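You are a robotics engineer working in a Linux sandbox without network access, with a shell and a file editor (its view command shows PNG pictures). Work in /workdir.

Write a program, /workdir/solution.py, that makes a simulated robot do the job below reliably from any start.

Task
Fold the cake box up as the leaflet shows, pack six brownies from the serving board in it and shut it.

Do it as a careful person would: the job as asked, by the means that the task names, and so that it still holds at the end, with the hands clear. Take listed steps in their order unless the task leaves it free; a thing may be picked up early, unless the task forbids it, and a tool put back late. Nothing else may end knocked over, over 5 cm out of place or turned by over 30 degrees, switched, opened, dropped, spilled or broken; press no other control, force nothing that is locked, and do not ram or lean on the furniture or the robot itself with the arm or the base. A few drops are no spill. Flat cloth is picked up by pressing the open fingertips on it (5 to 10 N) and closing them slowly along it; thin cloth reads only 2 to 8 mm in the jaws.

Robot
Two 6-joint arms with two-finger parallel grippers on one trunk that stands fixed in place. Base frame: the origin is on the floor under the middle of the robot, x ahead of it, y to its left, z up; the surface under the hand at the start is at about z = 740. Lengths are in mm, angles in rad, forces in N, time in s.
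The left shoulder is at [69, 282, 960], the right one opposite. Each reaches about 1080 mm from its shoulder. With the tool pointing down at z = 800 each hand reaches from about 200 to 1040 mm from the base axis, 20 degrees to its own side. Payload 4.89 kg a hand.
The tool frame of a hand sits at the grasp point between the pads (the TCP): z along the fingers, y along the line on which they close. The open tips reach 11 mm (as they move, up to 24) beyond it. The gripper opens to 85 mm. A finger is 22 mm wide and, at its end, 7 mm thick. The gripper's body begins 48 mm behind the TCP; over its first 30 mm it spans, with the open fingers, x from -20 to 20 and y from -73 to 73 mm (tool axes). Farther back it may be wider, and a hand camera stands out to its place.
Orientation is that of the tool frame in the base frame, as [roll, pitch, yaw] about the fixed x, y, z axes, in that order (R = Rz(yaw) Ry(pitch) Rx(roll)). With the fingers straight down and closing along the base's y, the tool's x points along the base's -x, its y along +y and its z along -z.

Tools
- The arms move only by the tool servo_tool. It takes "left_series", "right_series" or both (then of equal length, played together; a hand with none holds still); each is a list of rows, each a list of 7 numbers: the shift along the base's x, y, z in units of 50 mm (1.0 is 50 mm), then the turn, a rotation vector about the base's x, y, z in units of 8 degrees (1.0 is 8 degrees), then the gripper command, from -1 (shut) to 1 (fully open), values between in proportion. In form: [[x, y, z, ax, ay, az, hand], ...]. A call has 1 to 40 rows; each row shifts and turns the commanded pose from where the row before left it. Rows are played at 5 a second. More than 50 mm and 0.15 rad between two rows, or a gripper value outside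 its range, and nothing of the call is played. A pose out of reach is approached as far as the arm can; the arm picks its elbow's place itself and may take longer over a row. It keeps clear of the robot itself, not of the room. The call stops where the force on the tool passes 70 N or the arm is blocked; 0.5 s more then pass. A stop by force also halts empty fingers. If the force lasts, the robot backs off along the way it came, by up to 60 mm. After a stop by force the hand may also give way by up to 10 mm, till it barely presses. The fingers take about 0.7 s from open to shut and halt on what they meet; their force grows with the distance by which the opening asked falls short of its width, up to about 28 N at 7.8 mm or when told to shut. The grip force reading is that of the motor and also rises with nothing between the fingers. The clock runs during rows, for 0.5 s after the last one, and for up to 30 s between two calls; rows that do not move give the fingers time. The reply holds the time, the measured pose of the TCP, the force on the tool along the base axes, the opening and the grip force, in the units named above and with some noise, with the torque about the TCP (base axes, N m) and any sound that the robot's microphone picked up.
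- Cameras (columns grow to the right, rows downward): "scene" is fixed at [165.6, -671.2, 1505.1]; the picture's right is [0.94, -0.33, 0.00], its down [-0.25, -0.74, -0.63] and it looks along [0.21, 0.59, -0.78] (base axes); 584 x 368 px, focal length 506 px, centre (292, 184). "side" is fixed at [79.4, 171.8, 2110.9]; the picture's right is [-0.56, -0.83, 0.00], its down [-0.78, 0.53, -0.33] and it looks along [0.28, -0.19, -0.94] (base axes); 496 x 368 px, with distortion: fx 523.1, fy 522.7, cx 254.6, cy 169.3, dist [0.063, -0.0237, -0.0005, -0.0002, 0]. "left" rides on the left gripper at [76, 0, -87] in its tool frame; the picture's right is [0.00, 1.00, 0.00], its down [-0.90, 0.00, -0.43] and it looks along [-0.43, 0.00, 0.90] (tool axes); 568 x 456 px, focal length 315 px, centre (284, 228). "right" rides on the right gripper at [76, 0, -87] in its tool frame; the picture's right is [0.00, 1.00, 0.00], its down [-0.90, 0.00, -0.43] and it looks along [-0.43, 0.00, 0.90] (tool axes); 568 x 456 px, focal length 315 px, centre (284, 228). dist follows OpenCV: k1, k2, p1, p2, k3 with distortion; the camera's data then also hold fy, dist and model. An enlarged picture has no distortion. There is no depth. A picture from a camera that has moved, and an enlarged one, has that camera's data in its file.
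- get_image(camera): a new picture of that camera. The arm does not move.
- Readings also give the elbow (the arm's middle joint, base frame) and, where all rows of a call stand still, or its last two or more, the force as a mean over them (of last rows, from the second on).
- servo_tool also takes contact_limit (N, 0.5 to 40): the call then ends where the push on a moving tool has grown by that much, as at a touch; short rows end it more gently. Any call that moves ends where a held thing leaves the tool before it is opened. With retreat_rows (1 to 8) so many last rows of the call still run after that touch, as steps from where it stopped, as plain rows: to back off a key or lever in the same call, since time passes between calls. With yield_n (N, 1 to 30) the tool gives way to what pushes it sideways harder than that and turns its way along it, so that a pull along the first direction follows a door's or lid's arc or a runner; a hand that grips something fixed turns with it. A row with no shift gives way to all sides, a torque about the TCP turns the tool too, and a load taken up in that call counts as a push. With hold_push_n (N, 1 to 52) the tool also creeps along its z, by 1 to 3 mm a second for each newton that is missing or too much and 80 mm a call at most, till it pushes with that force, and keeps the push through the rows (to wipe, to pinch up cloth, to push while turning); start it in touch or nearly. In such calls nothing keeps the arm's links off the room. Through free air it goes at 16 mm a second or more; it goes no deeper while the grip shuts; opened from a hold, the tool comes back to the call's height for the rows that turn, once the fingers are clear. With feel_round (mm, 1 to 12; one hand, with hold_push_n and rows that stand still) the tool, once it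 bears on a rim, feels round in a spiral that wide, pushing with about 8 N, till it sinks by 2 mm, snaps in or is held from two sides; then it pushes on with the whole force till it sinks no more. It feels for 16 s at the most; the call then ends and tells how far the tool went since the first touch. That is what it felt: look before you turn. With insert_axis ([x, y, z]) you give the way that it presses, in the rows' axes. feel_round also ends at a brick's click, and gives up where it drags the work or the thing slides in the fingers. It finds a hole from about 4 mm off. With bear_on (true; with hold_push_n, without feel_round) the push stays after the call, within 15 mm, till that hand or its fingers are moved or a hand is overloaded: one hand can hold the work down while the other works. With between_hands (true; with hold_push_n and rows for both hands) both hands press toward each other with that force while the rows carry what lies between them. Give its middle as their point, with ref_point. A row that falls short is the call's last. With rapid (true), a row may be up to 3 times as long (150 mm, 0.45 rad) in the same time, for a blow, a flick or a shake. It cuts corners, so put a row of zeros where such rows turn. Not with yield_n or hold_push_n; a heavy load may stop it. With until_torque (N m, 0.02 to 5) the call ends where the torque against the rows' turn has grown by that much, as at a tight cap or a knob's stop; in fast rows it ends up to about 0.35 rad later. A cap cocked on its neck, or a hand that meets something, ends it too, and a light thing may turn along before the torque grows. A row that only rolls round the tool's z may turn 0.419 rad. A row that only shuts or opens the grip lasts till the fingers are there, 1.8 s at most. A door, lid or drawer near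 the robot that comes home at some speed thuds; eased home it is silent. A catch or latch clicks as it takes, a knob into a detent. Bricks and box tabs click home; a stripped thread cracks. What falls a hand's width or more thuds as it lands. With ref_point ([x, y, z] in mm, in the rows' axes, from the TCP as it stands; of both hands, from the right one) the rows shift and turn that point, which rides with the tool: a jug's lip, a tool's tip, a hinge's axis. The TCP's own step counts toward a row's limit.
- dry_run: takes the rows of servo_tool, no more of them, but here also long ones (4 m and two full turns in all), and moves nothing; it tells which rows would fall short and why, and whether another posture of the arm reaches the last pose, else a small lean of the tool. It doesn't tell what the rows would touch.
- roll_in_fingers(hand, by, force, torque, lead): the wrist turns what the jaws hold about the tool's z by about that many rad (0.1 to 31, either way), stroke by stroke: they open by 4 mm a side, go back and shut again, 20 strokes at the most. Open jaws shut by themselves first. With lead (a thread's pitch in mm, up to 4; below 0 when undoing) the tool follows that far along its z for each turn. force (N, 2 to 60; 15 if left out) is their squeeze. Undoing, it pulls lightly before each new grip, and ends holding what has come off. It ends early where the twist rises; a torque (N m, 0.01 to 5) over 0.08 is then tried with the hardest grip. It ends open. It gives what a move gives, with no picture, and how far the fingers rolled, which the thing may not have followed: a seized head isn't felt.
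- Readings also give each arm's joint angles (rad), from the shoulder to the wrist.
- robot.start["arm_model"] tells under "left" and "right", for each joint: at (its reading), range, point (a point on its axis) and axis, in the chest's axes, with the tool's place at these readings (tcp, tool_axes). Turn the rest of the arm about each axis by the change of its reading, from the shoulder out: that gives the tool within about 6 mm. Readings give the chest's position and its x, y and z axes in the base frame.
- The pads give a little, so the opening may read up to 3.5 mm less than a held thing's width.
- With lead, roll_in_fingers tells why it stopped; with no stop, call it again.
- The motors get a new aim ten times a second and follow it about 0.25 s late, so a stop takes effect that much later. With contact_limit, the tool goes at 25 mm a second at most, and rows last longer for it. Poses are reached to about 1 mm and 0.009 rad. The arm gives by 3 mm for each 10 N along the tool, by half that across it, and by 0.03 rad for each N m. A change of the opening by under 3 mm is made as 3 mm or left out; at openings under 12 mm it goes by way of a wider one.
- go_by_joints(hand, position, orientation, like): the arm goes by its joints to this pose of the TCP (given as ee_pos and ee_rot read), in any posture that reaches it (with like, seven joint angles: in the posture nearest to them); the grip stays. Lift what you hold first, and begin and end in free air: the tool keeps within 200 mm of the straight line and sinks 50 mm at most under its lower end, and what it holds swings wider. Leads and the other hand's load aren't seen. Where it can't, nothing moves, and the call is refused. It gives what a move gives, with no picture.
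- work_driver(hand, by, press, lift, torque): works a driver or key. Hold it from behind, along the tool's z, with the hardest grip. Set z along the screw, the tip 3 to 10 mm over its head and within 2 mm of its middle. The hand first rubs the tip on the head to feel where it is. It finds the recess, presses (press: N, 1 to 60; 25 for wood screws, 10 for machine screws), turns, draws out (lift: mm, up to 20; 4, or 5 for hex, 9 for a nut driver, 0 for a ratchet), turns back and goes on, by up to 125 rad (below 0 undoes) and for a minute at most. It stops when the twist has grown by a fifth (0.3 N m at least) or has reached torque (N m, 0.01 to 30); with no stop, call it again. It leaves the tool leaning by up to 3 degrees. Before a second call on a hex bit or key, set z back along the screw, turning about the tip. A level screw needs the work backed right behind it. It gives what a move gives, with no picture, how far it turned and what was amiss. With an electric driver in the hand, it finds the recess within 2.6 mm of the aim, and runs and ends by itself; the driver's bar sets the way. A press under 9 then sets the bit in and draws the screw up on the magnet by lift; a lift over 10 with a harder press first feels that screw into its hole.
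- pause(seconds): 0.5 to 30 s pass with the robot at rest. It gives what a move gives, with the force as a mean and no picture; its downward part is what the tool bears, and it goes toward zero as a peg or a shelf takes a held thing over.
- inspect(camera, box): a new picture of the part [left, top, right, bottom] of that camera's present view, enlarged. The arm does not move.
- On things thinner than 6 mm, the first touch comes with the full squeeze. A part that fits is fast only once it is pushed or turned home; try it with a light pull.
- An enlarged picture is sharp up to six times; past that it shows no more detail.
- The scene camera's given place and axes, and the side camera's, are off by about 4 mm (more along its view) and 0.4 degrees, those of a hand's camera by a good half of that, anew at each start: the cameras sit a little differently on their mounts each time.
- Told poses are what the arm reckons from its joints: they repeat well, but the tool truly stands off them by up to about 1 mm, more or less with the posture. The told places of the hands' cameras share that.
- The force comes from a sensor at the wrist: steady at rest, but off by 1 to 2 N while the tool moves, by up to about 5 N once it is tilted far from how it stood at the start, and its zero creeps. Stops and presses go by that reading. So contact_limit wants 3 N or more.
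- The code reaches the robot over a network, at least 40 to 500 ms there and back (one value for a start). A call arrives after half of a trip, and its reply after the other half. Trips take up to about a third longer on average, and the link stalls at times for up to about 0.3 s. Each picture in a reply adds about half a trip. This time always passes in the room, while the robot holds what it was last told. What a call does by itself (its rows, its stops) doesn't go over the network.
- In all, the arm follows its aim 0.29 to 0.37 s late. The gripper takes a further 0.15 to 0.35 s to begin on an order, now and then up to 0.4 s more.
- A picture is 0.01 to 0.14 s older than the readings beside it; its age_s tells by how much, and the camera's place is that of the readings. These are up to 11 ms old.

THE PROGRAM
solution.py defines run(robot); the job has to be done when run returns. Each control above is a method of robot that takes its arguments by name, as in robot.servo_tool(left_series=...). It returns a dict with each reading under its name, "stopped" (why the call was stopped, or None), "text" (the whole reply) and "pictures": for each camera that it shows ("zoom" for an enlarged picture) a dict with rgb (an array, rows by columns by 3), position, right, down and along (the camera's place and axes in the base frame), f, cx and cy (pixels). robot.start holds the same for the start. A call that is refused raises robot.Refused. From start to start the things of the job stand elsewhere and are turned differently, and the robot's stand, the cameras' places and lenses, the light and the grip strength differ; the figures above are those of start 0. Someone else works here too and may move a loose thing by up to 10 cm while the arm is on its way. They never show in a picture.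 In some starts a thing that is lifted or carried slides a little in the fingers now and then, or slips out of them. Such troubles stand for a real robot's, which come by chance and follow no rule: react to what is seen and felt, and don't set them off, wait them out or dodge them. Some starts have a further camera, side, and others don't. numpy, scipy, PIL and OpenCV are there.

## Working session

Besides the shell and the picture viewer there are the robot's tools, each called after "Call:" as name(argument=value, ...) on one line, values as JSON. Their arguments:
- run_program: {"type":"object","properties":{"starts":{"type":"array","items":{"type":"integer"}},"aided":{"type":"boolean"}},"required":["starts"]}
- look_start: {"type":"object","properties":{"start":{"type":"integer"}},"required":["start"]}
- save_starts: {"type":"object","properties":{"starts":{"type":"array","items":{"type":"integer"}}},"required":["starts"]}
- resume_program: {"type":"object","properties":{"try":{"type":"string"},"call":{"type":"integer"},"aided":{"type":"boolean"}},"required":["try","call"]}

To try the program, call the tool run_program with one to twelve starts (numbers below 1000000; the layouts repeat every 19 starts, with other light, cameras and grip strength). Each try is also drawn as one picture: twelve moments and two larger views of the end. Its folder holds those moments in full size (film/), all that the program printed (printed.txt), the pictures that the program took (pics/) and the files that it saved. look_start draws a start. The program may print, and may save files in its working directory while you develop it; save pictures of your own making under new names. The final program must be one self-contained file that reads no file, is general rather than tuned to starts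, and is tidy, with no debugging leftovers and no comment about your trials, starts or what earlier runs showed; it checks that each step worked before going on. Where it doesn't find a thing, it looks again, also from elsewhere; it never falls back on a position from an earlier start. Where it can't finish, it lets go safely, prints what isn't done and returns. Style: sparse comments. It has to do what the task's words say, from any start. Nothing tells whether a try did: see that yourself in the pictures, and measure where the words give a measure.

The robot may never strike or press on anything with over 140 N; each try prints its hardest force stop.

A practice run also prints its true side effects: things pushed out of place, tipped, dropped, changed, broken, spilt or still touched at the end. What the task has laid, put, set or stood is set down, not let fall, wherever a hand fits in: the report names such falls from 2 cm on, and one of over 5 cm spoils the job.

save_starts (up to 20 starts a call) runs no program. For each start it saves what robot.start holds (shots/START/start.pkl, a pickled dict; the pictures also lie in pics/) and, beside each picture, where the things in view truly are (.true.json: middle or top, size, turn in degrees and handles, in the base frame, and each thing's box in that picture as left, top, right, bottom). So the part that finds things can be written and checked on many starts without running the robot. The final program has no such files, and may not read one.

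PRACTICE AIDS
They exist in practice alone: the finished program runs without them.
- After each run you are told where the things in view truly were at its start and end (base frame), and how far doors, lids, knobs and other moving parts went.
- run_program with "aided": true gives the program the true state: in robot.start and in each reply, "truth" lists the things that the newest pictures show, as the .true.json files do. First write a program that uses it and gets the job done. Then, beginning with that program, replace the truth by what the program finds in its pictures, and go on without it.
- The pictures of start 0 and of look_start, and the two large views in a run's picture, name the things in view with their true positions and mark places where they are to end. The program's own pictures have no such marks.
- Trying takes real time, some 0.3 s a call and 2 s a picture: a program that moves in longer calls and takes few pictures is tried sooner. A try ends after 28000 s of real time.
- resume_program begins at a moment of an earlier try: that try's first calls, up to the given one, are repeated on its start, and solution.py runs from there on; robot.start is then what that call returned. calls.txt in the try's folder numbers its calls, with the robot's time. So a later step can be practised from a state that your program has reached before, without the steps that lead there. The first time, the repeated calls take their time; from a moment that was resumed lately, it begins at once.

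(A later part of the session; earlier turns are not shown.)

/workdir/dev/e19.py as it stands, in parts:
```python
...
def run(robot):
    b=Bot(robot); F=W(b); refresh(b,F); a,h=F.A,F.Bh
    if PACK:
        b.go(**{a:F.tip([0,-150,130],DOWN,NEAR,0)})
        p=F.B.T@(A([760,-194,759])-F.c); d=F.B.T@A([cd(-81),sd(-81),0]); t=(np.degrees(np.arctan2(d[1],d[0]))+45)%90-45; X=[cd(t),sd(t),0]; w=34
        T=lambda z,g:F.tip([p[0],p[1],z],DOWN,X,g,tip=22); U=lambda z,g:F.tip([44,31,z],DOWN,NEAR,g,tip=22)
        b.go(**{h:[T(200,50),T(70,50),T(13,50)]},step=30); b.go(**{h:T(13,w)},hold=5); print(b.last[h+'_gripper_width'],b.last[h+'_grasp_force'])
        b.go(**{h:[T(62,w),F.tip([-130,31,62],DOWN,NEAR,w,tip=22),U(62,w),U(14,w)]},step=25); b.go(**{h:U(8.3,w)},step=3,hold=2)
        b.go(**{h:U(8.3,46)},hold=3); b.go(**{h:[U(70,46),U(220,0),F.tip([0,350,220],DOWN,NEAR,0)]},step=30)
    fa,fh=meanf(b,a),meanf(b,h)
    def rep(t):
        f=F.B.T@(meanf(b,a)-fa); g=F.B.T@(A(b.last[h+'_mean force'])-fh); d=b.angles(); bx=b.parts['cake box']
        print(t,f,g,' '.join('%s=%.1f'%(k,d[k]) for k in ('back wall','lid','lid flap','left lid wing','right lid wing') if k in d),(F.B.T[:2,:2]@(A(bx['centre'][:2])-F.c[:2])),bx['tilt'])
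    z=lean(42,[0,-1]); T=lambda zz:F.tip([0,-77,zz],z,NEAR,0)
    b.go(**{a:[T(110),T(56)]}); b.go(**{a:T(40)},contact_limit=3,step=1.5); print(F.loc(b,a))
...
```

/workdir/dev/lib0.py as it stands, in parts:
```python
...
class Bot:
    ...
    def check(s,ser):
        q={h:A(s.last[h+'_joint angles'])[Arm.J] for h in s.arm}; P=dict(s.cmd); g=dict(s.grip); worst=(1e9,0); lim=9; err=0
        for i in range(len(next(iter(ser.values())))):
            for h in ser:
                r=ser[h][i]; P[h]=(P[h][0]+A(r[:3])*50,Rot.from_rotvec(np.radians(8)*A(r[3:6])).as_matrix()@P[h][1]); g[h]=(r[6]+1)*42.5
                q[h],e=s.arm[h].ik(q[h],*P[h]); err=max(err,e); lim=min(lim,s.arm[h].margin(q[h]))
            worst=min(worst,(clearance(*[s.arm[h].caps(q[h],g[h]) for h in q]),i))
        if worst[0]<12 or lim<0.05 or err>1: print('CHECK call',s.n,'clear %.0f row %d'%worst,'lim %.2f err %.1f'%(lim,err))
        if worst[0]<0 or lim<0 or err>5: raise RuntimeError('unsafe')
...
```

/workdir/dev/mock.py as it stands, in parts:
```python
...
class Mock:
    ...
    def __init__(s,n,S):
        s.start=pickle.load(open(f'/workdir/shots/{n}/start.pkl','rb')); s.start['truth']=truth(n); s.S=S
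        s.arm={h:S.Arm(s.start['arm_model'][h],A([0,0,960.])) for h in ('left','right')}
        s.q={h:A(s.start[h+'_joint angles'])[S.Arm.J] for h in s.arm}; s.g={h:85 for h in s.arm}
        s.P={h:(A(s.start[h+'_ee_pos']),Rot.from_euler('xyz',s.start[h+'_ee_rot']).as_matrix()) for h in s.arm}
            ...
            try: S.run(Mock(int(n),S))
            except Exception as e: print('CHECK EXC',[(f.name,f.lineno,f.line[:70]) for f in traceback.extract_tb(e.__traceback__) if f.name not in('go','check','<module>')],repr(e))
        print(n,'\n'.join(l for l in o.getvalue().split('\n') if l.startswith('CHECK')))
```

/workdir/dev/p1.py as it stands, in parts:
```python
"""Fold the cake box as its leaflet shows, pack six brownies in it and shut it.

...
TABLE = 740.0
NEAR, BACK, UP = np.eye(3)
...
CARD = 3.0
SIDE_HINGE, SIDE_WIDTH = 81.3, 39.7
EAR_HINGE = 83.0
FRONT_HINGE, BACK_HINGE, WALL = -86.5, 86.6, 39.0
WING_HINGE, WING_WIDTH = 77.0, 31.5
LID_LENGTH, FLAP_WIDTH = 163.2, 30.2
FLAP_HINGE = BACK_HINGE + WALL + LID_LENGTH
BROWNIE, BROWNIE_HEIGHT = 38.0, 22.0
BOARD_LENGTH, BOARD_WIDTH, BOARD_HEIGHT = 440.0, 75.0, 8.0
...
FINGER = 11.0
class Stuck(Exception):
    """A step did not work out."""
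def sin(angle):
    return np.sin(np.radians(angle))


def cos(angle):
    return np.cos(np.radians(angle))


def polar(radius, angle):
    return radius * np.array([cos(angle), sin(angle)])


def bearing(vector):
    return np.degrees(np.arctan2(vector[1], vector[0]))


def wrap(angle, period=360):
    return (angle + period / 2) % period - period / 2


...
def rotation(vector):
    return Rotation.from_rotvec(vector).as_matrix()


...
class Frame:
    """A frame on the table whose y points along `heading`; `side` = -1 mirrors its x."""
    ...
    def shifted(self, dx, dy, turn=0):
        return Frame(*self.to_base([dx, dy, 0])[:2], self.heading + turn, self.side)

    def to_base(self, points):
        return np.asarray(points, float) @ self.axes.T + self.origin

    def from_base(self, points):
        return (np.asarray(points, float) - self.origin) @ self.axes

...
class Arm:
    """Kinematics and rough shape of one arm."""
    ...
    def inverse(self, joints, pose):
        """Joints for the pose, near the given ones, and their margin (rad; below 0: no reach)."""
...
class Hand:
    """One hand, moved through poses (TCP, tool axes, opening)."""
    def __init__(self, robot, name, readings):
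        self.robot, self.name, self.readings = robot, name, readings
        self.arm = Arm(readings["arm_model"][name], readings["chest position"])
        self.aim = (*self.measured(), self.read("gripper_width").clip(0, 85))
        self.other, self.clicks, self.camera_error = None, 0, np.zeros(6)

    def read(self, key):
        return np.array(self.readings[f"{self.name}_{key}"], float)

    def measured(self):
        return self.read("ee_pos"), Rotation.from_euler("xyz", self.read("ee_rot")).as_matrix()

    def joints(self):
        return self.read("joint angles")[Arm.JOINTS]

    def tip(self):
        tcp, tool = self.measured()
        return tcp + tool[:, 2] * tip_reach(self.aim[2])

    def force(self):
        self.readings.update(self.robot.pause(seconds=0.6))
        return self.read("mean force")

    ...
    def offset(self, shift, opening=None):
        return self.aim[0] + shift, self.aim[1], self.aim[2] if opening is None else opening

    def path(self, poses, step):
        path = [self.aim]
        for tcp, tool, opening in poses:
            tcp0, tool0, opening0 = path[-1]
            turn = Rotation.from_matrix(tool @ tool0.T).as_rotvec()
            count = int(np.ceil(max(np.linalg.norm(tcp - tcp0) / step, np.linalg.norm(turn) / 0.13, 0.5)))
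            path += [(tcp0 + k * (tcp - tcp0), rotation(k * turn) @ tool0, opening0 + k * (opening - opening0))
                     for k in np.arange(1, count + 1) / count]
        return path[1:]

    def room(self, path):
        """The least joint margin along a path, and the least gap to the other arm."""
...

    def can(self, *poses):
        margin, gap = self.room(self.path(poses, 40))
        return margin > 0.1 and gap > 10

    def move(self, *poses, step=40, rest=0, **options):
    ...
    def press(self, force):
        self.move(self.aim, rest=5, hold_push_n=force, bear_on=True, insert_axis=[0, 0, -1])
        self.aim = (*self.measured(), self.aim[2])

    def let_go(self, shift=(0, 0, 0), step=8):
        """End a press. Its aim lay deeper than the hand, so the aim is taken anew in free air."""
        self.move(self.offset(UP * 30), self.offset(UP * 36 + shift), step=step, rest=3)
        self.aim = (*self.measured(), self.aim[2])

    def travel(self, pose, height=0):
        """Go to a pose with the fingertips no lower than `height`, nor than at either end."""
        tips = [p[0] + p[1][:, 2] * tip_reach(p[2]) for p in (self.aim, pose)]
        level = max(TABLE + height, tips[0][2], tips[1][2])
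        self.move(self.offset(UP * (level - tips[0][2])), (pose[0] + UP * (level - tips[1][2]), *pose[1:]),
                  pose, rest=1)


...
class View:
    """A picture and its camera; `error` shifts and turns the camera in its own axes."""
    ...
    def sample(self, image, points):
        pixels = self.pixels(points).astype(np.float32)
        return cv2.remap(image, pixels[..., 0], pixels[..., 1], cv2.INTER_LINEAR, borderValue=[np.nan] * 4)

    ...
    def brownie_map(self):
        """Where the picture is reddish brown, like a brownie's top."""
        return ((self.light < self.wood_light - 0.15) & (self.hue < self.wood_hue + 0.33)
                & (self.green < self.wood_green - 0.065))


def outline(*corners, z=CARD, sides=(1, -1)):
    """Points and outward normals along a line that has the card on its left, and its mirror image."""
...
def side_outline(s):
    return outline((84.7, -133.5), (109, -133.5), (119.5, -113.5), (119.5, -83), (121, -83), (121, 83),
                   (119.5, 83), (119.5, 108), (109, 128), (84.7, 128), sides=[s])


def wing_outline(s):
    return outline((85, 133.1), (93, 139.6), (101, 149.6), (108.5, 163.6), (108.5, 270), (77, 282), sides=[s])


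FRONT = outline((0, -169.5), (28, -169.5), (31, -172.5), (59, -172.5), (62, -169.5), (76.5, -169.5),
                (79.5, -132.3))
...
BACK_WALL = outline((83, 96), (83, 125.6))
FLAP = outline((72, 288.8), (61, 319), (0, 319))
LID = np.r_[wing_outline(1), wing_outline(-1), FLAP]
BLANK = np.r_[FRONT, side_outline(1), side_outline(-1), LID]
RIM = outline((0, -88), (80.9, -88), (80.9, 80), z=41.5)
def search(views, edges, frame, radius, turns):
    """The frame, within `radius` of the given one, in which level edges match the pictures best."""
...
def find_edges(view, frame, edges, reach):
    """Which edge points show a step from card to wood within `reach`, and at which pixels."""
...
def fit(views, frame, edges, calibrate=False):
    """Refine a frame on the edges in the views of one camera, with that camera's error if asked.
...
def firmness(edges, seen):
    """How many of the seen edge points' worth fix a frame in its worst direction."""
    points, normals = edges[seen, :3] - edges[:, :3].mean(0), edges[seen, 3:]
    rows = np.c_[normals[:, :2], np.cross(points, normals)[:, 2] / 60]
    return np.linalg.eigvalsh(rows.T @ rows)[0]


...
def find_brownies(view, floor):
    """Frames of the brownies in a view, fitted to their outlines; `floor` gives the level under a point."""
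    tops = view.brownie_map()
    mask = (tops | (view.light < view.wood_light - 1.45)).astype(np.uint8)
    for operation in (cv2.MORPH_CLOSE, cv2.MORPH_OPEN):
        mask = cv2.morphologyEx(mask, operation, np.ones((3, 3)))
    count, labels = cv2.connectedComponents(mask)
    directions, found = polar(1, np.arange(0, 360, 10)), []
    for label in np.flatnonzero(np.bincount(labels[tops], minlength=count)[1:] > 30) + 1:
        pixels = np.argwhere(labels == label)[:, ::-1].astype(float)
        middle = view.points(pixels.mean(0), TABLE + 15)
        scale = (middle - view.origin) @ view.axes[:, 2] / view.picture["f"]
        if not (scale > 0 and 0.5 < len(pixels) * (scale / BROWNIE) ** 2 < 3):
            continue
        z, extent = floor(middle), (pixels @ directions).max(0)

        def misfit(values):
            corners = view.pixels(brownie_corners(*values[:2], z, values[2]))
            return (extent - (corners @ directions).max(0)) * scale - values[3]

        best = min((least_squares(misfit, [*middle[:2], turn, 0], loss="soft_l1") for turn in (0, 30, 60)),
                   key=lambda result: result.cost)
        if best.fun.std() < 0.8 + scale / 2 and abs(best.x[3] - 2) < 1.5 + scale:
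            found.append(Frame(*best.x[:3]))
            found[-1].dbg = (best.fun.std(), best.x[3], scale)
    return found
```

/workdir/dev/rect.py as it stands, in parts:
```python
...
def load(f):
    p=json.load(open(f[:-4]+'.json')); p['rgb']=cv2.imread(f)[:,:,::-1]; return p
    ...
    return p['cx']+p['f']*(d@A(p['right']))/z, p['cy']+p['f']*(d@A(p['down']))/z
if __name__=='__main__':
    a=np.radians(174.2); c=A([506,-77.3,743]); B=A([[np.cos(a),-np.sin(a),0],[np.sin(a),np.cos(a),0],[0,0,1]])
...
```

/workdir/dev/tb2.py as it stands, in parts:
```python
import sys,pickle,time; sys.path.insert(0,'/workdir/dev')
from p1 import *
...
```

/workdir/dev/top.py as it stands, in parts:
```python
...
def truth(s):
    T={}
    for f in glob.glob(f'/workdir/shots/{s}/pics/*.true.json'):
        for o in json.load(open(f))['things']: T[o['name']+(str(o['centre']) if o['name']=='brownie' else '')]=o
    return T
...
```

```bash
cd /workdir/dev; python - <<'EOF'
s=open('p1.py').read()
s=s.replace("            found[-1].dbg = (best.fun.std(), best.x[3], scale)\n","")
s=s.replace('''SLOTS = ''','''FRONT_WALL = outline((83.5, -125.5), (83.5, -96))
SLOTS = ''')
s=s.replace('''    def can(self, *poses):
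        margin, gap = self.room(self.path(poses, 40))
        return margin > 0.1 and gap > 10
''','''    def ease(self, poses):
        """How well the arm can go through the poses: below 0 it can't, at 1 with room to spare."""
        margin, gap = self.room(self.path(poses, 40))
        return min(margin / 0.4, gap / 40, 1)
''')
open('p1.py','w').write(s)
EOF
cat > p2.py <<'EOF'


# ---------------------------------------------------------------- the job


class Job:
    """`front` is the hand at the box's front end, `rear` the one at its lid."""

    SPOTS = [(x, y) for y in (-29, 31) for x in (45, 0, -45)]

    def __init__(self, robot):
        self.robot, readings = robot, dict(robot.start)
        self.hands = [Hand(robot, name, readings) for name in ("left", "right")]
        self.hands[0].other, self.hands[1].other = self.hands[::-1]
        self.front = self.rear = self.box = self.board = None

    # Looking

    def scene(self):
        return View(self.robot.get_image(camera="scene")["pictures"]["scene"])

    def step_aside(self, hand):
        y = -220 if hand is self.front else 330
        hand.travel(max((self.box.pose([x, y, 230]) for x in (0, -70, 70)), key=lambda p: hand.ease([p])))

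    def look(self, hand, y, x=-5, height=210, turn=0):
        hand.travel(self.box.pose([x, y, height], camera=[*polar(1, turn), 0]))
        return hand.view()

    def locate(self, hand, edges, y):
        """Find the box anew by some of its edges. Returns the view in which it was found."""
        for x, height in ((-5, 210), (-45, 280), (35, 280)):
            view = self.look(hand, y, x, height)
            frame, _, seen = fit([view], self.box, edges)
            if firmness(edges, seen) < 8:
                frame = search([view, self.scene()], edges, self.box, 130, range(-45, 46, 3))[1]
                frame, _, seen = fit([view], frame, edges)
            if firmness(edges, seen) >= 8:
                self.box = frame
                return view
        raise Stuck("the box is not to be seen")

    def lies_flat(self, view, edges):
        return find_edges(view, self.box, edges, 2)[0].mean() > 0.4

    def survey(self):
        views = [View(self.robot.start["pictures"][camera]) for camera in ("scene", "left", "right")]
        for turn in (0, 40, -40):
            if turn:
                for hand in self.hands:
                    hand.move((hand.aim[0] + UP * 50, rotation(UP * np.radians(turn)) @ hand.aim[1], 0))
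                views = [self.scene()] + [hand.view() for hand in self.hands]
            score, blank = search(views, BLANK, Frame(600, 0, 0), 420, range(0, 360, 3))
            brownies = [found.origin for view in views for found in find_brownies(view, lambda _: BOARD_HEIGHT)]
            if score > 0.3 and brownies:
                break
        else:
            raise Stuck("the blank and the brownies are not to be seen")
        side = -np.sign(blank.from_base(np.median(brownies, 0))[0])
        self.box = Frame(*blank.origin[:2], blank.heading, side)
        self.front, self.rear = self.hands if side > 0 else self.hands[::-1]

        views = []
        for hand, y in ((self.rear, 110), (self.front, 30)):
            hand.other.move(hand.other.offset(UP * max(0, TABLE + 300 - hand.other.tip()[2]), 0))
            self.step_aside(hand.other)
            views += self.calibrate(hand, y)
        self.find_board(views)

    def calibrate(self, hand, y):
        """Find how the hand's camera really sits, from views of the blank with the wrist turned."""
        for _ in range(3):
            views = [self.locate(hand, BLANK, y)]
            views += [self.look(hand, y, turn=turn) for turn in (35, -35)]
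            frame, error, _ = fit(views, self.box, BLANK, calibrate=True)
            if all(firmness(BLANK, find_edges(view, frame, BLANK, 2)[0]) >= 8 for view in views):
                self.box, hand.camera_error = frame, error
                return views
        raise Stuck("the views of the blank do not agree")

    def find_board(self, views):
        """The frame of the row of brownies."""
        places = []
        for extra in (None, (-90, -60), (-90, 80), (-20, 0)):
            if extra:
                views = [self.look(self.front, extra[1], extra[0], 280)]
            for view in views:
                for found in find_brownies(view, lambda _: BOARD_HEIGHT):
                    if all(np.linalg.norm(found.origin - place) > 30 for place in places):
                        places.append(found.origin)
            lines = [Frame(*a[:2], bearing(b - a)) for a in places for b in places if a is not b]
            row = max(([p for p in places if abs(line.from_base(p)[0]) < 15] for line in lines), key=len, default=[])
            if len(row) >= 6:
                break
        if len(row) < 4:
            raise Stuck("the serving board is not to be seen")
        middle = np.mean(row, 0)
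        heading = bearing(np.linalg.svd(row - middle)[2][0])
        self.board = Frame(*middle[:2], self.box.heading + wrap(heading - self.box.heading, 180), self.box.side)

    # Holding and bending

    def hold(self, hand, x, y, toward, force, lean=33, level=CARD):
        """Press on the card with the closed fingers, leaning out of the other hand's way."""
        camera = np.cross(toward, UP) * np.sign(toward[1])
        above, below = (self.box.pose([x, y, level + z], 0, lean, toward, camera) for z in (9, -6))
        hand.travel(hand.above(above, 50), 80)
        if hand.move(above, step=5, contact_limit=5) or not hand.touch(below):
            hand.let_go()
            return False
        hand.press(force)
        return True

    def hold_and_locate(self, hand, edges, x, y, toward, force):
        """Pin the box down, then have the other hand see where it lies."""
        for _ in range(3):
            self.step_aside(hand.other)
            before, held = self.box, self.hold(hand, x, y, toward, force)
            self.locate(hand.other, edges, -70 if hand is self.rear else 130)
            if held and np.linalg.norm(self.box.to_base([x, y, 0]) - before.to_base([x, y, 0])) < 12:
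                return
            hand.let_go()
        raise Stuck("the box could not be held down")

    def beside(self, hinge, out, camera=NEAR, level=0):
        """Poses by (r, z) that put the narrow side of the closed fingers at r out from a hinge."""
        return lambda r, z: self.box.pose(hinge + out * (r + FINGER) + UP * (z + level), camera=camera)

    def camera_side(self, hand, *places):
        """The side, front or back, on which the camera suits the arm better when the hand is turned across."""
        return max((BACK, -BACK), key=lambda camera: hand.ease([self.box.pose(p, camera=camera) for p in places]))

    def fold_panel(self, hand, hinge, out, width, tail, camera=NEAR):
        """Raise a flat panel by friction on its edge, then bend it on through the points of `tail`."""
        at = self.beside(hinge, out, camera)
        hand.travel(at(width + 6, 5), 70)
        idle = hand.force()
        on_table = hand.touch(at(width + 6, -5))
        if on_table:
            at = self.beside(hinge, out, camera, hand.tip()[2] - TABLE)
        low = 0.3 if on_table else -5
        # The first stroke slips off, but leaves the edge high enough for the second.
        hand.move(at(width + 6, low), at(width, low), at(width - 10, low - 0.3),
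                  *(at(width * cos(a) - 11, width * sin(a)) for a in (6, 12, 18, 24)),
                  at(width + 6, 0.45 * width), at(width + 6, 0.6), step=3.5)
        hand.move(at(width + 1, 0.5), at(width - 7, 0), *self.arc(at, width, range(12, 61, 6)),
                  at(0, 0.68 * width), step=3)
        raised = (hand.force() - idle) @ self.box.axes @ out > 2
        if raised:
            hand.move(*(at(*point) for point in tail), step=3)
        back = tail[-2::-1] if raised else []
        hand.move(*(at(*point) for point in back), at(10, 0.7 * width), at(25, 0.75 * width), at(25, 70), step=6)
        return raised

    @staticmethod
    def arc(at, width, angles):
        return [at(width * cos(a) - 7 * min(1, (90 - a) / 50), width * (sin(a) - 0.1) - 1.5) for a in angles]

    # The steps

    def fold_side(self, s):
        edges = np.r_[FRONT, SLOTS, LID, side_outline(-1)]
        self.hold_and_locate(self.rear, edges, -42 * s, 30, BACK * 0.9 - NEAR * 0.3 * s, 50)
        for _ in range(3):
            raised = self.fold_panel(self.front, NEAR * SIDE_HINGE * s - BACK * 15, NEAR * s, SIDE_WIDTH,
                                     [(-10, 27), (-21, 26), (-27, 19), (-28, 13), (-28, 10)])
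            view = self.locate(self.front, edges, -70)
            if raised and not self.lies_flat(view, side_outline(s)):
                self.rear.let_go()
                return
        raise Stuck("a side did not come up")

    def work_place(self):
        """A place beside the board with room for a finger between, where both arms work at ease."""
        def ease(y):
            box = self.board.shifted(BOARD_WIDTH / 2 + 36 + SIDE_HINGE + SIDE_WIDTH, y)
            return min(self.front.ease([box.pose([0, -60, 210])], alone=True),
                       self.rear.ease([box.pose([0, 330, 30])], alone=True))
        return self.board.shifted(BOARD_WIDTH / 2 + 36 + SIDE_HINGE + SIDE_WIDTH, self.Y)

    def slide_blank(self):
        """Take the blank by its raised side and draw it to the work place."""
        hand, goal = self.front, self.work_place()
        edges = np.r_[FRONT, SLOTS, LID, side_outline(-1)]
        self.step_aside(self.rear)
        for _ in range(4):
            self.locate(hand, edges, 30)
            turn, shift = wrap(goal.heading - self.box.heading), goal.origin - self.box.origin
            if abs(turn) < 2 and np.linalg.norm(shift) < 6:
                return
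            frames = [self.box]
            for k in np.linspace(0, 1, 9):
                frame = Frame(*(self.box.origin + k * shift)[:2], self.box.heading + k * turn, goal.side)
                gap = self.board.from_base(frame.to_base(BLANK[:, :3]))[:, 0].min() - BOARD_WIDTH / 2
                origin = frame.origin + self.board.axes[:, 0] * max(0, 15 - gap)
                frames.append(Frame(*origin[:2], frame.heading, goal.side))
            grip = [SIDE_HINGE, -15, 16]
            camera = max((-BACK, BACK), key=lambda c: hand.ease([f.pose(grip, camera=c) for f in frames]))
            hand.travel(self.box.pose([SIDE_HINGE + 3, -15, 60], 40, camera=camera))
            if not hand.move(self.box.pose(np.add(grip, NEAR * 3), 40, camera=camera), step=5, contact_limit=5):
                hand.move(self.box.pose(grip, camera=camera), step=1, rest=4)
                hand.move(*(frame.pose(grip, camera=camera) for frame in frames), step=8, rest=2)
                hand.move(hand.offset(0, 24), rest=3)
                self.box = goal
            hand.move(hand.offset(UP * 50), step=15)
        raise Stuck("the blank could not be drawn clear of the board")

    def fold_sides(self):
        self.fold_side(1)
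        self.slide_blank()
        self.fold_side(-1)

    def fold_ear(self, hand, s, end):
        """Sweep a finger round the ear's hinge, from outside the wall to well inside it."""
        way = [(135, 92), (125, 104)]
        for a in (*range(-10, 160, 20), 160):
            along, across = np.array([-sin(a), cos(a)]), np.array([cos(a), sin(a)])
            way.append(EAR_HINGE + 28 * along + (1.5 + np.abs(across) @ [FINGER, 8]) * across)
        back = [point for point in way[::-1] if point[1] < EAR_HINGE + 16][:5]

        def at(point, z=12):
            return self.box.pose([s * point[0], end * point[1], z])

        hand.travel(at(way[0]), 70)
        hand.move(*map(at, way), step=6)
        hand.move(*map(at, back), at(back[-1], 70), step=10)

    def fold_ears(self):
        self.hold_and_locate(self.front, np.r_[LID, BACK_WALL], 0, -45, -BACK, 25)
        for s in (-1, 1):
            self.fold_ear(self.rear, s, 1)
        self.front.let_go()
        self.hold_and_locate(self.rear, np.r_[FRONT, SLOTS], 0, 50, BACK, 40)
        for s in (1, -1):
            self.fold_ear(self.front, s, -1)
            at = self.beside(NEAR * SIDE_HINGE * s - BACK * 50, NEAR * s)
            self.front.travel(at(24, 27), 70)
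            self.front.move(at(-2, 27), at(15, 27), at(15, 70), step=6)

    def roll_front(self):
        """Crease the front's three hinges, then squeeze the inner wall down till its tabs click in."""
        hand = self.front
        self.locate(hand, np.r_[FRONT, FRONT_WALL, SLOTS], -70)
        camera = self.camera_side(hand, [0, -190, 0], [0, -110, 20])
        at = self.beside(BACK * FRONT_HINGE, -BACK, camera)
        hand.travel(at(90, 5), 70)
        if not hand.touch(at(90, -5)):
            raise Stuck("there is no table in front of the box")
        at = self.beside(BACK * FRONT_HINGE, -BACK, camera, hand.tip()[2] - TABLE)
        hand.move(at(90, 0.3), at(76, 0), *(at(*polar(76 - 0.15 * a, a)) for a in range(5, 41, 5)),
                  at(92, 48), at(90, 1), step=4)
        hand.move(*(at(*point) for point in ((78, 3), (70, 13), (58, 22), (40, 28), (25, 27), (14, 22))), step=4)
        hand.move(at(25, 27), at(58, 27), at(58, 0.3), step=8)
        hand.move(*(at(40.5 * cos(a) - 7 * min(1, (90 - a) / 50), 40.5 * sin(a) - 1.5 - a / 15)
                    for a in (0, 12, 24, 36, 48, 60, 75)), step=4)
        hand.move(at(50, 34), at(90, 90), step=8)

        def jaws(inner, outer):
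            return self.box.jaws(*((FRONT_HINGE - u, z) for u, z in (inner, outer)))

        def wide(outer):
            return jaws(outer + polar(84, 130), outer)

        hand.clicks = 0
        hand.move(wide((85, 60)), rest=3)
        hand.move(wide((45, 16)), wide((22, 22)), wide((3, 26)), step=5)
        for inner, outer in (((-21, 61), (3, 26)), ((-27, 50), (3, 24)), ((-31, 40), (3, 22)), ((-31, 30), (2, 18)),
                             ((-28, 21), (1, 14)), ((-23, 12), (1, 10)), ((-18, 7), (1, 7)), ((-10, 6), (1, 6)),
                             ((-4, 6), (-3, 6))):
            hand.move(jaws(inner, outer), step=3, rest=3)
        hand.move(jaws((-18.5, 6), (11.5, 6)), rest=3)
        hand.move(hand.offset(UP * 84), step=15)
        if hand.clicks < 2:
            raise Stuck("the tabs did not click into their slots")
        self.rear.let_go()

    def fold_back_wall(self):
        """Hold the back wall down and tip the tray up against it."""
        hand = self.front
        self.step_aside(hand)
        self.locate(self.rear, np.r_[LID, BACK_WALL], 180)
        if not self.hold(self.rear, 0, 110, BACK, 30):
            raise Stuck("the back wall could not be held down")

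        def place(angle, gap=-4):
            y, z = (BACK_HINGE, 1.5) + polar(174.6 + gap, 180 - angle) + polar(24, 90 - angle)
            return [0, y - FINGER, z]

        camera = self.camera_side(hand, *map(place, (0, 45, 90)))

        def at(*where):
            return self.box.pose(place(*where), camera=camera)

        hand.travel(at(0, 12), 90)
        idle = hand.force()
        hand.move(*map(at, range(0, 91, 5)), step=8)
        bent = np.linalg.norm(hand.force() - idle) > 2
        hand.move(*map(at, range(80, 39, -10)), at(40, 25), step=8)
        hand.move(self.box.pose([0, -60, 220], camera=camera))
        self.rear.let_go(step=2)
        self.rear.move(self.rear.offset(UP * 10), step=2)
        self.rear.move(self.rear.offset(self.box.axes @ [0, 60, 120]), step=15)
        if not bent:
            raise Stuck("the back wall was not folded")

    def fold_lid(self):
        """Press the lid back on the table, which tips the tray up, and fold its wings and flap."""
        front, rear = self.front, self.rear

        def on_lid(angle):
            return self.box.pose([0, *(BACK_HINGE, 7) + polar(78, angle)], 0, 33, -BACK)

        self.step_aside(rear)
        front.move(self.box.pose([0, 100, 160], 0, 33, -BACK), on_lid(50))
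        front.move(*map(on_lid, (35, 25, 15, 5)), step=5)
        if not front.touch(front.offset(UP * -17)):
            raise Stuck("the lid could not be held down")
        front.press(50)
        wing = [(-8, 21), (-17, 20), (-23, 15), (-26, 9), (-28, 2)]
        panels = [(wing_outline(s), NEAR * WING_HINGE * s + BACK * 220, NEAR * s, WING_WIDTH, wing) for s in (-1, 1)]
        panels.append((FLAP, BACK * FLAP_HINGE, BACK, FLAP_WIDTH, [(-1, 20)]))
        self.locate(rear, LID, 290)
        for edges, hinge, out, width, tail in panels:
            camera = self.camera_side(rear, hinge + out * 50, hinge) if edges is FLAP else NEAR
            if not any(self.fold_panel(rear, hinge, out, width, tail, camera) for _ in range(3)):
                raise Stuck("a wing or the flap did not come up")
        self.step_aside(rear)
        front.let_go(step=4)
        front.move(*map(on_lid, (25, 35, 45)), self.box.pose([0, 60, 160], 0, 33, -BACK), step=6)

    def floor(self, point):
        """The level of what lies under a point."""
        if (np.abs(self.box.from_base(point)[:2]) < SIDE_HINGE).all():
            return CARD
        on_board = (np.abs(self.board.from_base(point)[:2]) < (BOARD_WIDTH / 2, BOARD_LENGTH / 2)).all()
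        return BOARD_HEIGHT if on_board else 0

    def grasp_pose(self, brownie, z, opening):
        """The hand over a brownie, square to it, with the fingers closing about along the box."""
        square = Frame(*brownie.origin[:2], self.box.heading + wrap(brownie.heading - self.box.heading, 90),
                       self.box.side)
        return square.pose([0, 0, z], opening)

    def pack_one(self, brownie, spot):
        level = self.floor(brownie.origin)
        goal = self.box.shifted(*spot)
        hand = max(self.hands, key=lambda h: h.ease([self.grasp_pose(brownie, 200, 50), self.grasp_pose(brownie, 10, 50),
                                                     self.grasp_pose(goal, 10, 50)], alone=True))
        self.step_aside(hand.other)
        hand.travel(self.grasp_pose(brownie, 90, 52), 170)
        seen = find_brownies(hand.view(), self.floor)
        seen = [b for b in seen if np.linalg.norm(b.origin - brownie.origin) < 30]
        if not seen:
            return
        brownie = seen[0]
        hand.move(self.grasp_pose(brownie, level + 35, 52))
        if hand.move(self.grasp_pose(brownie, level + 5, 52), step=5, contact_limit=4):
            hand.move(hand.offset(UP * 40))
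            return
        hand.move(self.grasp_pose(brownie, level + 5, 34.5), rest=5)
        x, y, _ = self.box.from_base(brownie.origin)
        way = [brownie] + ([self.box.shifted(np.sign(x) * 140, spot[1])] if y > 60 else []) + [goal]
        hand.move(*(self.grasp_pose(frame, 53, 34.5) for frame in way), step=20)
        hand.move(self.grasp_pose(goal, CARD + 5.3, 34.5), step=5, rest=2)
        hand.move(self.grasp_pose(goal, CARD + 5.3, 46), rest=3)
        hand.move(hand.offset(UP * 60), step=20)

    def pack(self):
        hand = self.front
        for _ in range(12):
            self.step_aside(self.rear)
            view = self.locate(hand, RIM, 0)
            free = [spot for spot in self.SPOTS if not self.filled(view, spot)]
            if not free:
                return
            loose = [b for b in find_brownies(view, self.floor) if self.floor(b.origin) != CARD]
            if not loose:
                raise Stuck("no more brownies are to be seen")
            self.pack_one(min(loose, key=lambda b: self.box.from_base(b.origin)[1]), free[0])
        raise Stuck("not all brownies could be packed")

    def filled(self, view, spot):
        top = np.dstack([*np.mgrid[-12:13:3, -12:13:3], np.full((9, 9), CARD + BROWNIE_HEIGHT)]) + [*spot, 0]
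        return view.sample(view.brownie_map().astype(np.float32), self.box.to_base(top)).mean() > 0.5

    def shut(self):
        front, rear = self.front, self.rear
        back_hinge, lid_hinge = np.array([BACK_HINGE, 1.5]), np.array([BACK_HINGE, 1.5 + WALL])

        def on_lid(angle, along, off):
            return lid_hinge + polar(along, angle) + polar(off, angle - 90)

        def finger(tip, opening=0, lean=35):
            """One fingertip's inner corner at `tip`, the other on the side to which the hand leans."""
            return self.box.pose([0, *tip + np.sign(lean) * polar(opening / 2, -lean)], opening, lean)

        def on_corner(gap, flap, squeeze=0, off=0):
            """One finger on the lid, which stands `gap` open, the other on the flap, bent by `flap`."""
            hinge = on_lid(180 - gap, LID_LENGTH, off)
            return self.box.jaws(on_lid(180 - gap, LID_LENGTH - 30, off + 1.5),
                                 hinge + polar(18, 180 - gap + flap) + polar(1.5 - squeeze, 90 - gap + flap))

        self.step_aside(rear)
        if not self.hold(front, 0, -77, -BACK, 25, 42, 46):
            raise Stuck("the box could not be held by its front wall")
        rear.move(finger((350, 140)), finger((330, 40)))
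        rear.move(*(finger(back_hinge + polar(185, a) + (8 * a / 90, 0)) for a in range(10, 91, 4)), step=12)
        rear.move(*(finger(on_lid(a, 190 - a / 2, 8)) for a in range(94, 123, 4)), step=8)
        rear.move(*(finger(on_lid(a, along, off), opening) for a, along, off, opening in (
            (128, 120, 7, 20), (134, 105, 6, 45), (140, 88, 4, 70), (146, 72, 3, 82), (149, 60, 2, 82))), step=5)
        front.move(*(front.offset(self.box.axes @ shift) for shift in ((0, 0, 30), (0, -30, 38), (0, -60, 86))), step=8)
        front.move(front.aim, rest=2)
        front.aim = (*front.measured(), 0)
        # The rear hand's second finger now stands behind the back wall and keeps the box in place.
        rear.move(self.box.jaws(on_lid(156, 60, 1.5), (95, 25)), self.box.jaws(on_lid(158, 60, 1.5), (87, 25)), step=3)
        front.move(on_corner(22, 35, 0, 50), on_corner(22, 35, 0, 10), rest=2)
        front.move(on_corner(21, 35), on_corner(20, 50), step=3)
        for pose in ((19, 75, 2), (18, 103, 5), (13, 103, 5), (9, 103, 5)):
            front.move(on_corner(*pose), step=2, rest=2)
        front.move(finger(on_lid(171, 133, 1.5), 60, -5), step=3, rest=2)
        front.move(finger(on_lid(180, 133, -0.5), 60, -5), step=2, rest=2)
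        front.move(front.offset(UP * 42), step=4)
        rear.move(self.box.jaws(on_lid(158, 60, 1.5), (100, 25)), step=6)
        rear.move(rear.offset(UP * 80), step=6)
        self.step_aside(rear)
        self.step_aside(front)

    def steps(self):
        return [("finding the things", self.survey), ("the sides", self.fold_sides), ("the ears", self.fold_ears),
                ("the front wall", self.roll_front), ("the back wall", self.fold_back_wall),
                ("the lid's wings and flap", self.fold_lid), ("packing", self.pack), ("shutting", self.shut)]
EOF
python - <<'EOF'
s=open('/workdir/dev/p1.py').read()
s=s.replace('''    def ease(self, poses):
        """How well the arm can go through the poses: below 0 it can't, at 1 with room to spare."""
        margin, gap = self.room(self.path(poses, 40))
        return min(margin / 0.4, gap / 40, 1)
''','''    def ease(self, poses, alone=False):
        """How well the arm can go through the poses: below 0 it can't, at 1 with room to spare."""
        margin, gap = self.room(self.path(poses, 40))
        return min(margin / 0.4, 1 if alone else gap / 40, 1)
''')
s=s.replace('''    def path(self, poses, step):''','''    @staticmethod
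    def above(pose, height):
        return pose[0] + UP * height, *pose[1:]

    def path(self, poses, step):''')
open('/workdir/dev/p1.py','w').write(s)
EOF
cat > mock2.py <<'EOF'
"""kinematic mock: python mock2.py starts Ys"""
import sys,pickle,traceback,numpy as np
exec(open('/workdir/dev/p1.py').read()+open('/workdir/dev/p2.py').read())
sys.path.insert(0,'/workdir/dev'); from top import truth
A=np.array
class Mock:
    class Refused(Exception): pass
    def __init__(s,n):
        s.start=pickle.load(open(f'/workdir/shots/{n}/start.pkl','rb')); s.T=truth(n); s.rows=0; s.calls=0
        s.arm={h:Arm(s.start['arm_model'][h],s.start['chest position']) for h in ('left','right')}
        s.q={h:A(s.start[h+'_joint angles'])[Arm.JOINTS] for h in s.arm}; s.g={h:85 for h in s.arm}
        s.P={h:(A(s.start[h+'_ee_pos']),Rotation.from_euler('xyz',s.start[h+'_ee_rot']).as_matrix()) for h in s.arm}; s.k=0
    def rep(s):
        r={'stopped':None,'text':'heard: click, click'}; s.calls+=1
        for h in s.arm:
            r[h+'_ee_pos']=s.P[h][0]; r[h+'_ee_rot']=Rotation.from_matrix(s.P[h][1]).as_euler('xyz'); r[h+'_gripper_width']=s.g[h]; r[h+'_grasp_force']=0
            r[h+'_joint angles']=np.insert(s.q[h],2,0); r[h+'_mean force']=[0,0,0]
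        return r
    def servo_tool(s,**k):
        for h in s.arm:
            for r in k.get(h+'_series',[]):
                assert np.linalg.norm(r[:3])<=1.0001 and np.linalg.norm(r[3:6])*8<8.6
                s.P[h]=(s.P[h][0]+A(r[:3])*50,Rotation.from_rotvec(np.radians(8)*A(r[3:6])).as_matrix()@s.P[h][1]); s.g[h]=(r[6]+1)*42.5
                s.q[h],e=s.arm[h].inverse(s.q[h],s.P[h]); s.rows+=1
            if 'hold_push_n' in k and h+'_series' in k: s.deep=h
        return s.rep()
    def pause(s,**k): return s.rep()
LOG=[]
def where():
    return '/'.join('%s:%d'%(f.name,f.lineno-OFF) for f in traceback.extract_stack() if f.filename=='<string>' and f.name not in('move','travel','<module>','<genexpr>'))
OFF=open('/workdir/dev/p1.py').read().count('\n')
_move=Hand.move
def move(self,*poses,step=40,rest=0,**o):
    path=self.path(poses,max(step,15)); m,g=self.room(path); LOG.append((m,g,self.name[0],where()))
    R=self.robot; q=self.joints()
    for p in path: q,_=self.arm.inverse(q,p)
    R.q[self.name]=q; R.P[self.name]=path[-1][:2]; R.g[self.name]=path[-1][2]; self.aim=path[-1]; self.readings.update(R.rep()); self.clicks+=2
    R.rows+=len(self.path(poses,step))+rest
    return False
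Hand.move=move
def touch(self,pose): self.move(self.above(pose,5)); return True
Hand.touch=touch
Hand.force=lambda s:np.zeros(3)
Hand.view=lambda s:None
class MJ(Job):
    def survey(s):
        b=s.robot.T['cake box']; s.br=[Frame(*o['centre'][:2],o['yaw']) for o in s.robot.T.values() if o['name']=='brownie']
        blank=Frame(*b['centre'][:2],b['yaw']+90); row=A([f.origin for f in s.br])
        side=-np.sign(blank.from_base(row.mean(0))[0]); s.box=Frame(*blank.origin[:2],blank.heading,side)
        s.front,s.rear=s.hands if side>0 else s.hands[::-1]
        middle=row.mean(0); heading=bearing(np.linalg.svd(row-middle)[2][0])
        s.board=Frame(*middle[:2],s.box.heading+wrap(heading-s.box.heading,180),side)
        if getattr(s,'jit',None) is not None: s.box=s.box.shifted(*s.jit)
        s.mock_calibrate()
    def mock_calibrate(s):
        for hand,y in ((s.rear,110),(s.front,30)):
            hand.other.move(hand.other.offset(UP*max(0,TABLE+300-hand.other.tip()[2]),0)); s.step_aside(hand.other)
            for t in (0,35,-35): s.look(hand,y,turn=t)
    def locate(s,hand,edges,y): return s.look(hand,y)
    def lies_flat(s,*a): return False
    def fold_panel(s,*a,**k):
        f=[np.zeros(3),s.box.axes@a[2]*5]; Hand.force=lambda h:f.pop(0); r=Job.fold_panel(s,*a,**k); return r
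    def fold_back_wall(s):
        f=[np.zeros(3),UP*5]; Hand.force=lambda h:f.pop(0); Job.fold_back_wall(s)
    def pack(s):
        global find_brownies
        for b,spot in zip(sorted(s.br,key=lambda b:s.box.from_base(b.origin)[1]),s.SPOTS):
            s.step_aside(s.rear); s.locate(s.front,RIM,0); find_brownies=lambda *a:[b]; s.pack_one(b,spot)
def trial(n,Y,first=0,last=9,jit=None):
    LOG.clear(); R=Mock(n); J=MJ(R); J.Y=Y; J.jit=jit
    for k,(name,step) in enumerate(J.steps()):
        if k<=last: step()
    return J
if __name__=='__main__':
    for n in eval(sys.argv[1]):
        for Y in eval(sys.argv[2]):
            J=trial(n,Y); a=min(LOG,key=lambda l:l[0]); b=min(LOG,key=lambda l:l[1])
            print(n,Y,'side %d hd %.0f'%(J.box.side,J.box.heading),'m %.2f %s %s'%(a[0],*a[2:]),'| g %.0f %s %s'%b[1:],J.robot.rows,J.robot.calls,flush=True)
EOF
time python mock2.py "range(19)" "[-40]"
```

```text
0 -40 side 1 hd 269 m 0.12 r shut:407 | g 8 r fold_lid:325/fold_panel:136 2765 229
1 -40 side -1 hd 50 m 0.29 l pack_one:350 | g -9 l pack_one:363 2986 229
2 -40 side 1 hd 223 m -2.72 r shut:406 | g -21 l pack_one:363 2821 229
3 -40 side 1 hd 223 m -0.05 r shut:406 | g 8 r fold_lid:325/fold_panel:136 2768 229
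4 -40 side 1 hd 277 m 0.48 r fold_lid:325/fold_panel:143 | g 8 r fold_lid:325/fold_panel:136 2807 229
5 -40 side 1 hd 226 m 0.16 r shut:406 | g 8 r fold_lid:325/fold_panel:136 2749 229
6 -40 side 1 hd 274 m 0.29 r fold_lid:325/fold_panel:143 | g 8 r fold_lid:325/fold_panel:136 2747 229
7 -40 side -1 hd 50 m 0.15 r roll_front:265 | g 8 r fold_sides:209/fold_side:165/fold_panel:136 2977 229
8 -40 side 1 hd 224 m -1.00 l pack_one:350 | g 8 r fold_lid:325/fold_panel:136 2942 229
9 -40 side 1 hd 222 m -2.51 r shut:415 | g 8 r fold_lid:325/fold_panel:136 2808 229
10 -40 side -1 hd 45 m 0.24 r roll_front:265 | g -54 r fold_sides:209/fold_side:165/fold_panel:136 3056 229
11 -40 side 1 hd -86 m 0.28 l roll_front:265 | g 0 l fold_sides:209/fold_side:165/fold_panel:136 2792 229
12 -40 side 1 hd 228 m -0.10 r shut:406 | g 8 r fold_lid:325/fold_panel:136 2752 229
13 -40 side 1 hd 229 m -2.37 r shut:406 | g -27 l pack_one:363 2831 229
14 -40 side 1 hd 224 m -2.50 r shut:415 | g 8 r fold_lid:325/fold_panel:136 2743 229
15 -40 side 1 hd 229 m -1.00 r pack_one:350 | g 8 r fold_lid:325/fold_panel:136 2997 229
16 -40 side -1 hd 46 m -1.00 r look:27 | g -28 l pack_one:363 3021 229
17 -40 side 1 hd 228 m -0.01 r shut:406 | g 8 r fold_lid:325/fold_panel:136 2754 229
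18 -40 side 1 hd 224 m -1.45 l look:27 | g 8 r fold_lid:325/fold_panel:136 2754 229
real	0m37.776s
user	0m37.663s
sys	0m0.167s
```

```bash
cd /workdir/dev; cat > m3.py <<'EOF'
from mock2 import *
import mock2
for n in eval(sys.argv[1]):
    for Y in eval(sys.argv[2]):
        J=trial(n,Y); best={}
        for m,g,h,w in LOG:
            if m<0.25 or g<7:
                k=w.split('/')[0].split(':')[0][:9]+':'+w.split('/')[-1]+h; o=best.get(k,(9,999)); best[k]=(min(o[0],m),min(o[1],g))
        print(n,Y,'(%.0f,%.0f)'%tuple(J.box.origin[:2]),'; '.join('%s%s%s'%(k,' m%.2f'%v[0] if v[0]<.25 else '',' g%.0f'%v[1] if v[1]<7 else '') for k,v in sorted(best.items(),key=lambda kv:min(kv[1][0],kv[1][1]/100))[:4]),flush=True)
EOF
(python m3.py "[0,2,3,8,9,13,14,15,18]" "[-10,-100,-180,-260]" > /tmp/a.txt &  python m3.py "[1,7,10,16]" "[-50,0,60,120]" > /tmp/b.txt; python m3.py "[4,6,11]" "[-10,-100]" >> /tmp/b.txt; wait); cat /tmp/a.txt /tmp/b.txt
```

```text
0 -10 (354,19) fold_lid:fold_panel:138r m0.08; fold_lid:fold_panel:143r m0.08; fold_lid:fold_panel:136r m0.08; fold_lid:fold_panel:146r m0.08
0 -100 (356,109) fold_ears:fold_ear:225l m0.06; fold_ears:fold_ear:224l m0.07; shut:shut:406r m0.13; shut:shut:407r m0.13
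0 -180 (358,189) fold_ears:fold_ear:224l m-0.08; fold_ears:fold_ear:225l m-0.08; fold_ears:fold_ears:237l m0.05; pack_one:pack_one:350l g6
0 -260 (359,269) fold_ears:fold_ear:224l m-0.17; fold_ears:fold_ear:225l m-0.17; fold_ears:fold_ears:237l m-0.09; fold_ears:fold_ears:238l m-0.06
2 -10 (636,82) pack_one:pack_one:350r m-1.00; pack_one:pack_one:356r m-1.00; pack_one:pack_one:357r m-1.00; pack_one:pack_one:360r m-1.00
2 -100 (702,143) pack_one:pack_one:350r m-1.00; pack_one:pack_one:356r m-1.00; pack_one:pack_one:357r m-1.00; pack_one:pack_one:360r m-1.00
2 -180 (760,198) shut:shut:416l m-1.36; shut:shut:417l m-1.35; shut:shut:419l m-1.22; shut:shut:421l m-1.21
2 -260 (818,253) shut:shut:406r m-2.10; shut:shut:407r m-2.03; fold_lid:fold_panel:143r m-1.65; fold_lid:fold_panel:138r m-1.65
3 -10 (573,35) shut:shut:406r m-0.15; shut:shut:407r m-0.10
3 -100 (639,97) pack_one:pack_one:350l g-10; pack_one:pack_one:356l g-8; pack_one:pack_one:363l g-4; shut:shut:406r m0.13
3 -180 (697,152) pack_one:pack_one:350l g-36; pack_one:pack_one:357l g-31; pack_one:pack_one:360l g-31; pack_one:pack_one:363l g-26
3 -260 (756,206) roll_fron:roll_front:265l m-1.00; roll_fron:roll_front:266l m-1.00; roll_fron:roll_front:270l m-1.00; shut:shut:411l m-1.00
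8 -10 (638,35) pack_one:pack_one:364l m-1.71; pack_one:pack_one:365l m-1.71; pack_one:pack_one:366l m-1.71; pack_one:pack_one:363l m-1.69
8 -100 (702,98) shut:shut:406r m-2.62; shut:shut:407r m-2.57; step_asid:step_aside:24r m-1.92; pack_one:step_aside:24r m-1.92
8 -180 (760,154) shut:shut:406r m-2.40; shut:shut:407r m-2.34; step_asid:step_aside:24r m-1.70; pack_one:step_aside:24r m-1.70
8 -260 (817,210) fold_ears:fold_ears:237l m-1.50; fold_ears:fold_ears:238l m-1.47; fold_ears:fold_ear:224l m-1.46; fold_ears:fold_ear:225l m-1.46
9 -10 (540,-18) shut:step_aside:24r m-2.98; shut:shut:407r m-2.46; shut:shut:408r m-2.39; shut:shut:409r m-2.26
9 -100 (607,43) shut:shut:406r m-0.05; pack_one:pack_one:350l g-5; pack_one:pack_one:356l g-3; shut:shut:407r m0.00
9 -180 (666,96) pack_one:pack_one:350l g-34; pack_one:pack_one:363l g-25; pack_one:pack_one:360l g-19; pack_one:pack_one:357l g-19
9 -260 (725,150) roll_fron:roll_front:265l m-1.00; roll_fron:roll_front:266l m-1.00; step_asid:step_aside:24r m-1.00; shut:shut:411l m-1.00
13 -10 (724,161) shut:shut:406r m-2.45; shut:shut:407r m-2.40; step_asid:step_aside:24r m-1.75; pack_one:step_aside:24r m-1.75
13 -100 (783,229) shut:shut:406r m-2.21; shut:shut:407r m-2.14; fold_lid:fold_panel:143r m-1.78; fold_lid:fold_panel:138r m-1.78
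13 -180 (835,289) shut:shut:406r m-1.98; shut:shut:407r m-1.90; fold_ears:fold_ears:237l m-1.49; fold_ears:fold_ears:238l m-1.46
13 -260 (887,350) shut:shut:406r m-1.73; shut:shut:407r m-1.64; fold_lid:fold_panel:143r m-1.18; fold_lid:fold_panel:138r m-1.18
14 -10 (540,-19) shut:shut:406r m-1.00; shut:shut:407r m-0.71; shut:shut:409r m-0.60; shut:shut:415r m-0.60
14 -100 (604,43) shut:shut:406r m-0.05; pack_one:pack_one:350l g-3; pack_one:pack_one:356l g-1; shut:shut:407r m0.00
14 -180 (662,99) pack_one:pack_one:350l g-33; pack_one:pack_one:363l g-25; pack_one:pack_one:356l g-17; pack_one:pack_one:360l g-14
14 -260 (720,155) shut:shut:406r m-2.49; shut:shut:407r m-2.43; step_asid:step_aside:24r m-1.83; pack_one:step_aside:24r m-1.83
15 -10 (627,5) pack_one:pack_one:350l m-1.00; pack_one:pack_one:356l m-1.00; pack_one:pack_one:363l m-1.00; pack_one:pack_one:357l m-0.21
15 -100 (686,73) pack_one:pack_one:364l m-1.64; pack_one:pack_one:365l m-1.64; pack_one:pack_one:366l m-1.63; pack_one:pack_one:363l m-1.62
15 -180 (739,133) shut:shut:406r m-2.46; shut:shut:407r m-2.40; step_asid:step_aside:24r m-1.75; pack_one:step_aside:24r m-1.75
15 -260 (791,193) shut:shut:406r m-2.24; shut:shut:407r m-2.18; pack_one:pack_one:364l m-1.52; pack_one:pack_one:365l m-1.52
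18 -10 (650,165) look:look:27l m-1.45; fold_side:step_aside:24l m-1.42; step_asid:step_aside:24l m-1.00; fold_side:look:27l m-1.00
18 -100 (715,228) look:look:27l m-1.45; fold_side:step_aside:24l m-1.42; step_asid:step_aside:24l m-1.00; fold_side:look:27l m-1.00
18 -180 (772,283) shut:shut:406r m-2.14; shut:shut:407r m-2.07; fold_lid:fold_panel:143r m-1.69; fold_lid:fold_panel:138r m-1.69
18 -260 (830,339) shut:shut:406r m-1.90; shut:shut:407r m-1.82; look:look:27l m-1.45; fold_side:step_aside:24l m-1.42
1 -50 (558,14) pack_one:pack_one:363l g-2
1 0 (591,52) pack_one:pack_one:363l g-37; pack_one:pack_one:350l g-14; pack_one:pack_one:356l g-12
1 60 (629,98) shut:shut:406l m-1.00; pack_one:pack_one:363l g-60; pack_one:pack_one:350l g-23; pack_one:pack_one:356l g-20
1 120 (668,143) shut:shut:411r m-2.09; shut:shut:412r m-2.09; shut:shut:416r m-1.97; shut:hold:108r m-1.91
7 -50 (534,-48) roll_fron:roll_front:265r m0.12; roll_fron:roll_front:266r m0.15; pack_one:pack_one:350l m0.18; shut:shut:411r m0.19
7 0 (566,-10) pack_one:pack_one:350l m0.18
7 60 (605,36) pack_one:pack_one:363l g-24; pack_one:pack_one:350l m0.19 g-7; pack_one:pack_one:356l g-5
7 120 (644,82) shut:shut:423l m-1.41; shut:shut:424l m-1.41; shut:shut:415l m-1.39; shut:shut:409l m-1.38
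10 -50 (489,50) fold_side:fold_panel:136r g-54; fold_side:look:27r g-37; fold_side:fold_panel:152r g-33; fold_side:fold_panel:143r g-17
10 0 (524,86) fold_side:fold_panel:136r g-54; pack_one:pack_one:363l g-41; fold_side:look:27r g-37; fold_side:fold_panel:152r g-33
10 60 (567,128) pack_one:pack_one:363l g-59; fold_side:fold_panel:136r g-54; fold_side:look:27r g-37; fold_side:fold_panel:152r g-33
10 120 (609,171) fold_back:fold_back_wall:296r m-1.00 g-7; shut:shut:406l m-1.00; pack_one:pack_one:363l g-70; pack_one:pack_one:350l g-60
16 -50 (587,112) look:look:27r m-1.00; fold_side:step_aside:24r m-1.00; fold_side:look:27r m-1.00 g-9; fold_side:slide_blank:199r m-1.00
16 0 (621,148) look:look:27r m-1.00; fold_side:step_aside:24r m-1.00; fold_side:look:27r m-1.00 g-9; fold_side:slide_blank:199r m-1.00
16 60 (662,191) shut:shut:423l m-1.37; shut:shut:424l m-1.36; shut:shut:415l m-1.33; shut:shut:409l m-1.33
16 120 (704,235) shut:shut:411r m-1.82; shut:shut:412r m-1.82; pack_one:pack_one:357r m-1.73; pack_one:pack_one:360r m-1.73
4 -10 (542,-30) 
4 -100 (531,59) 
6 -10 (455,-10) fold_lid:fold_panel:143r m0.25; fold_lid:fold_panel:138r m0.25
6 -100 (449,80) 
11 -10 (454,-4) fold_side:fold_panel:136l g0
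11 -100 (447,86) fold_side:fold_panel:136l g0; roll_fron:roll_front:265l m0.25
```

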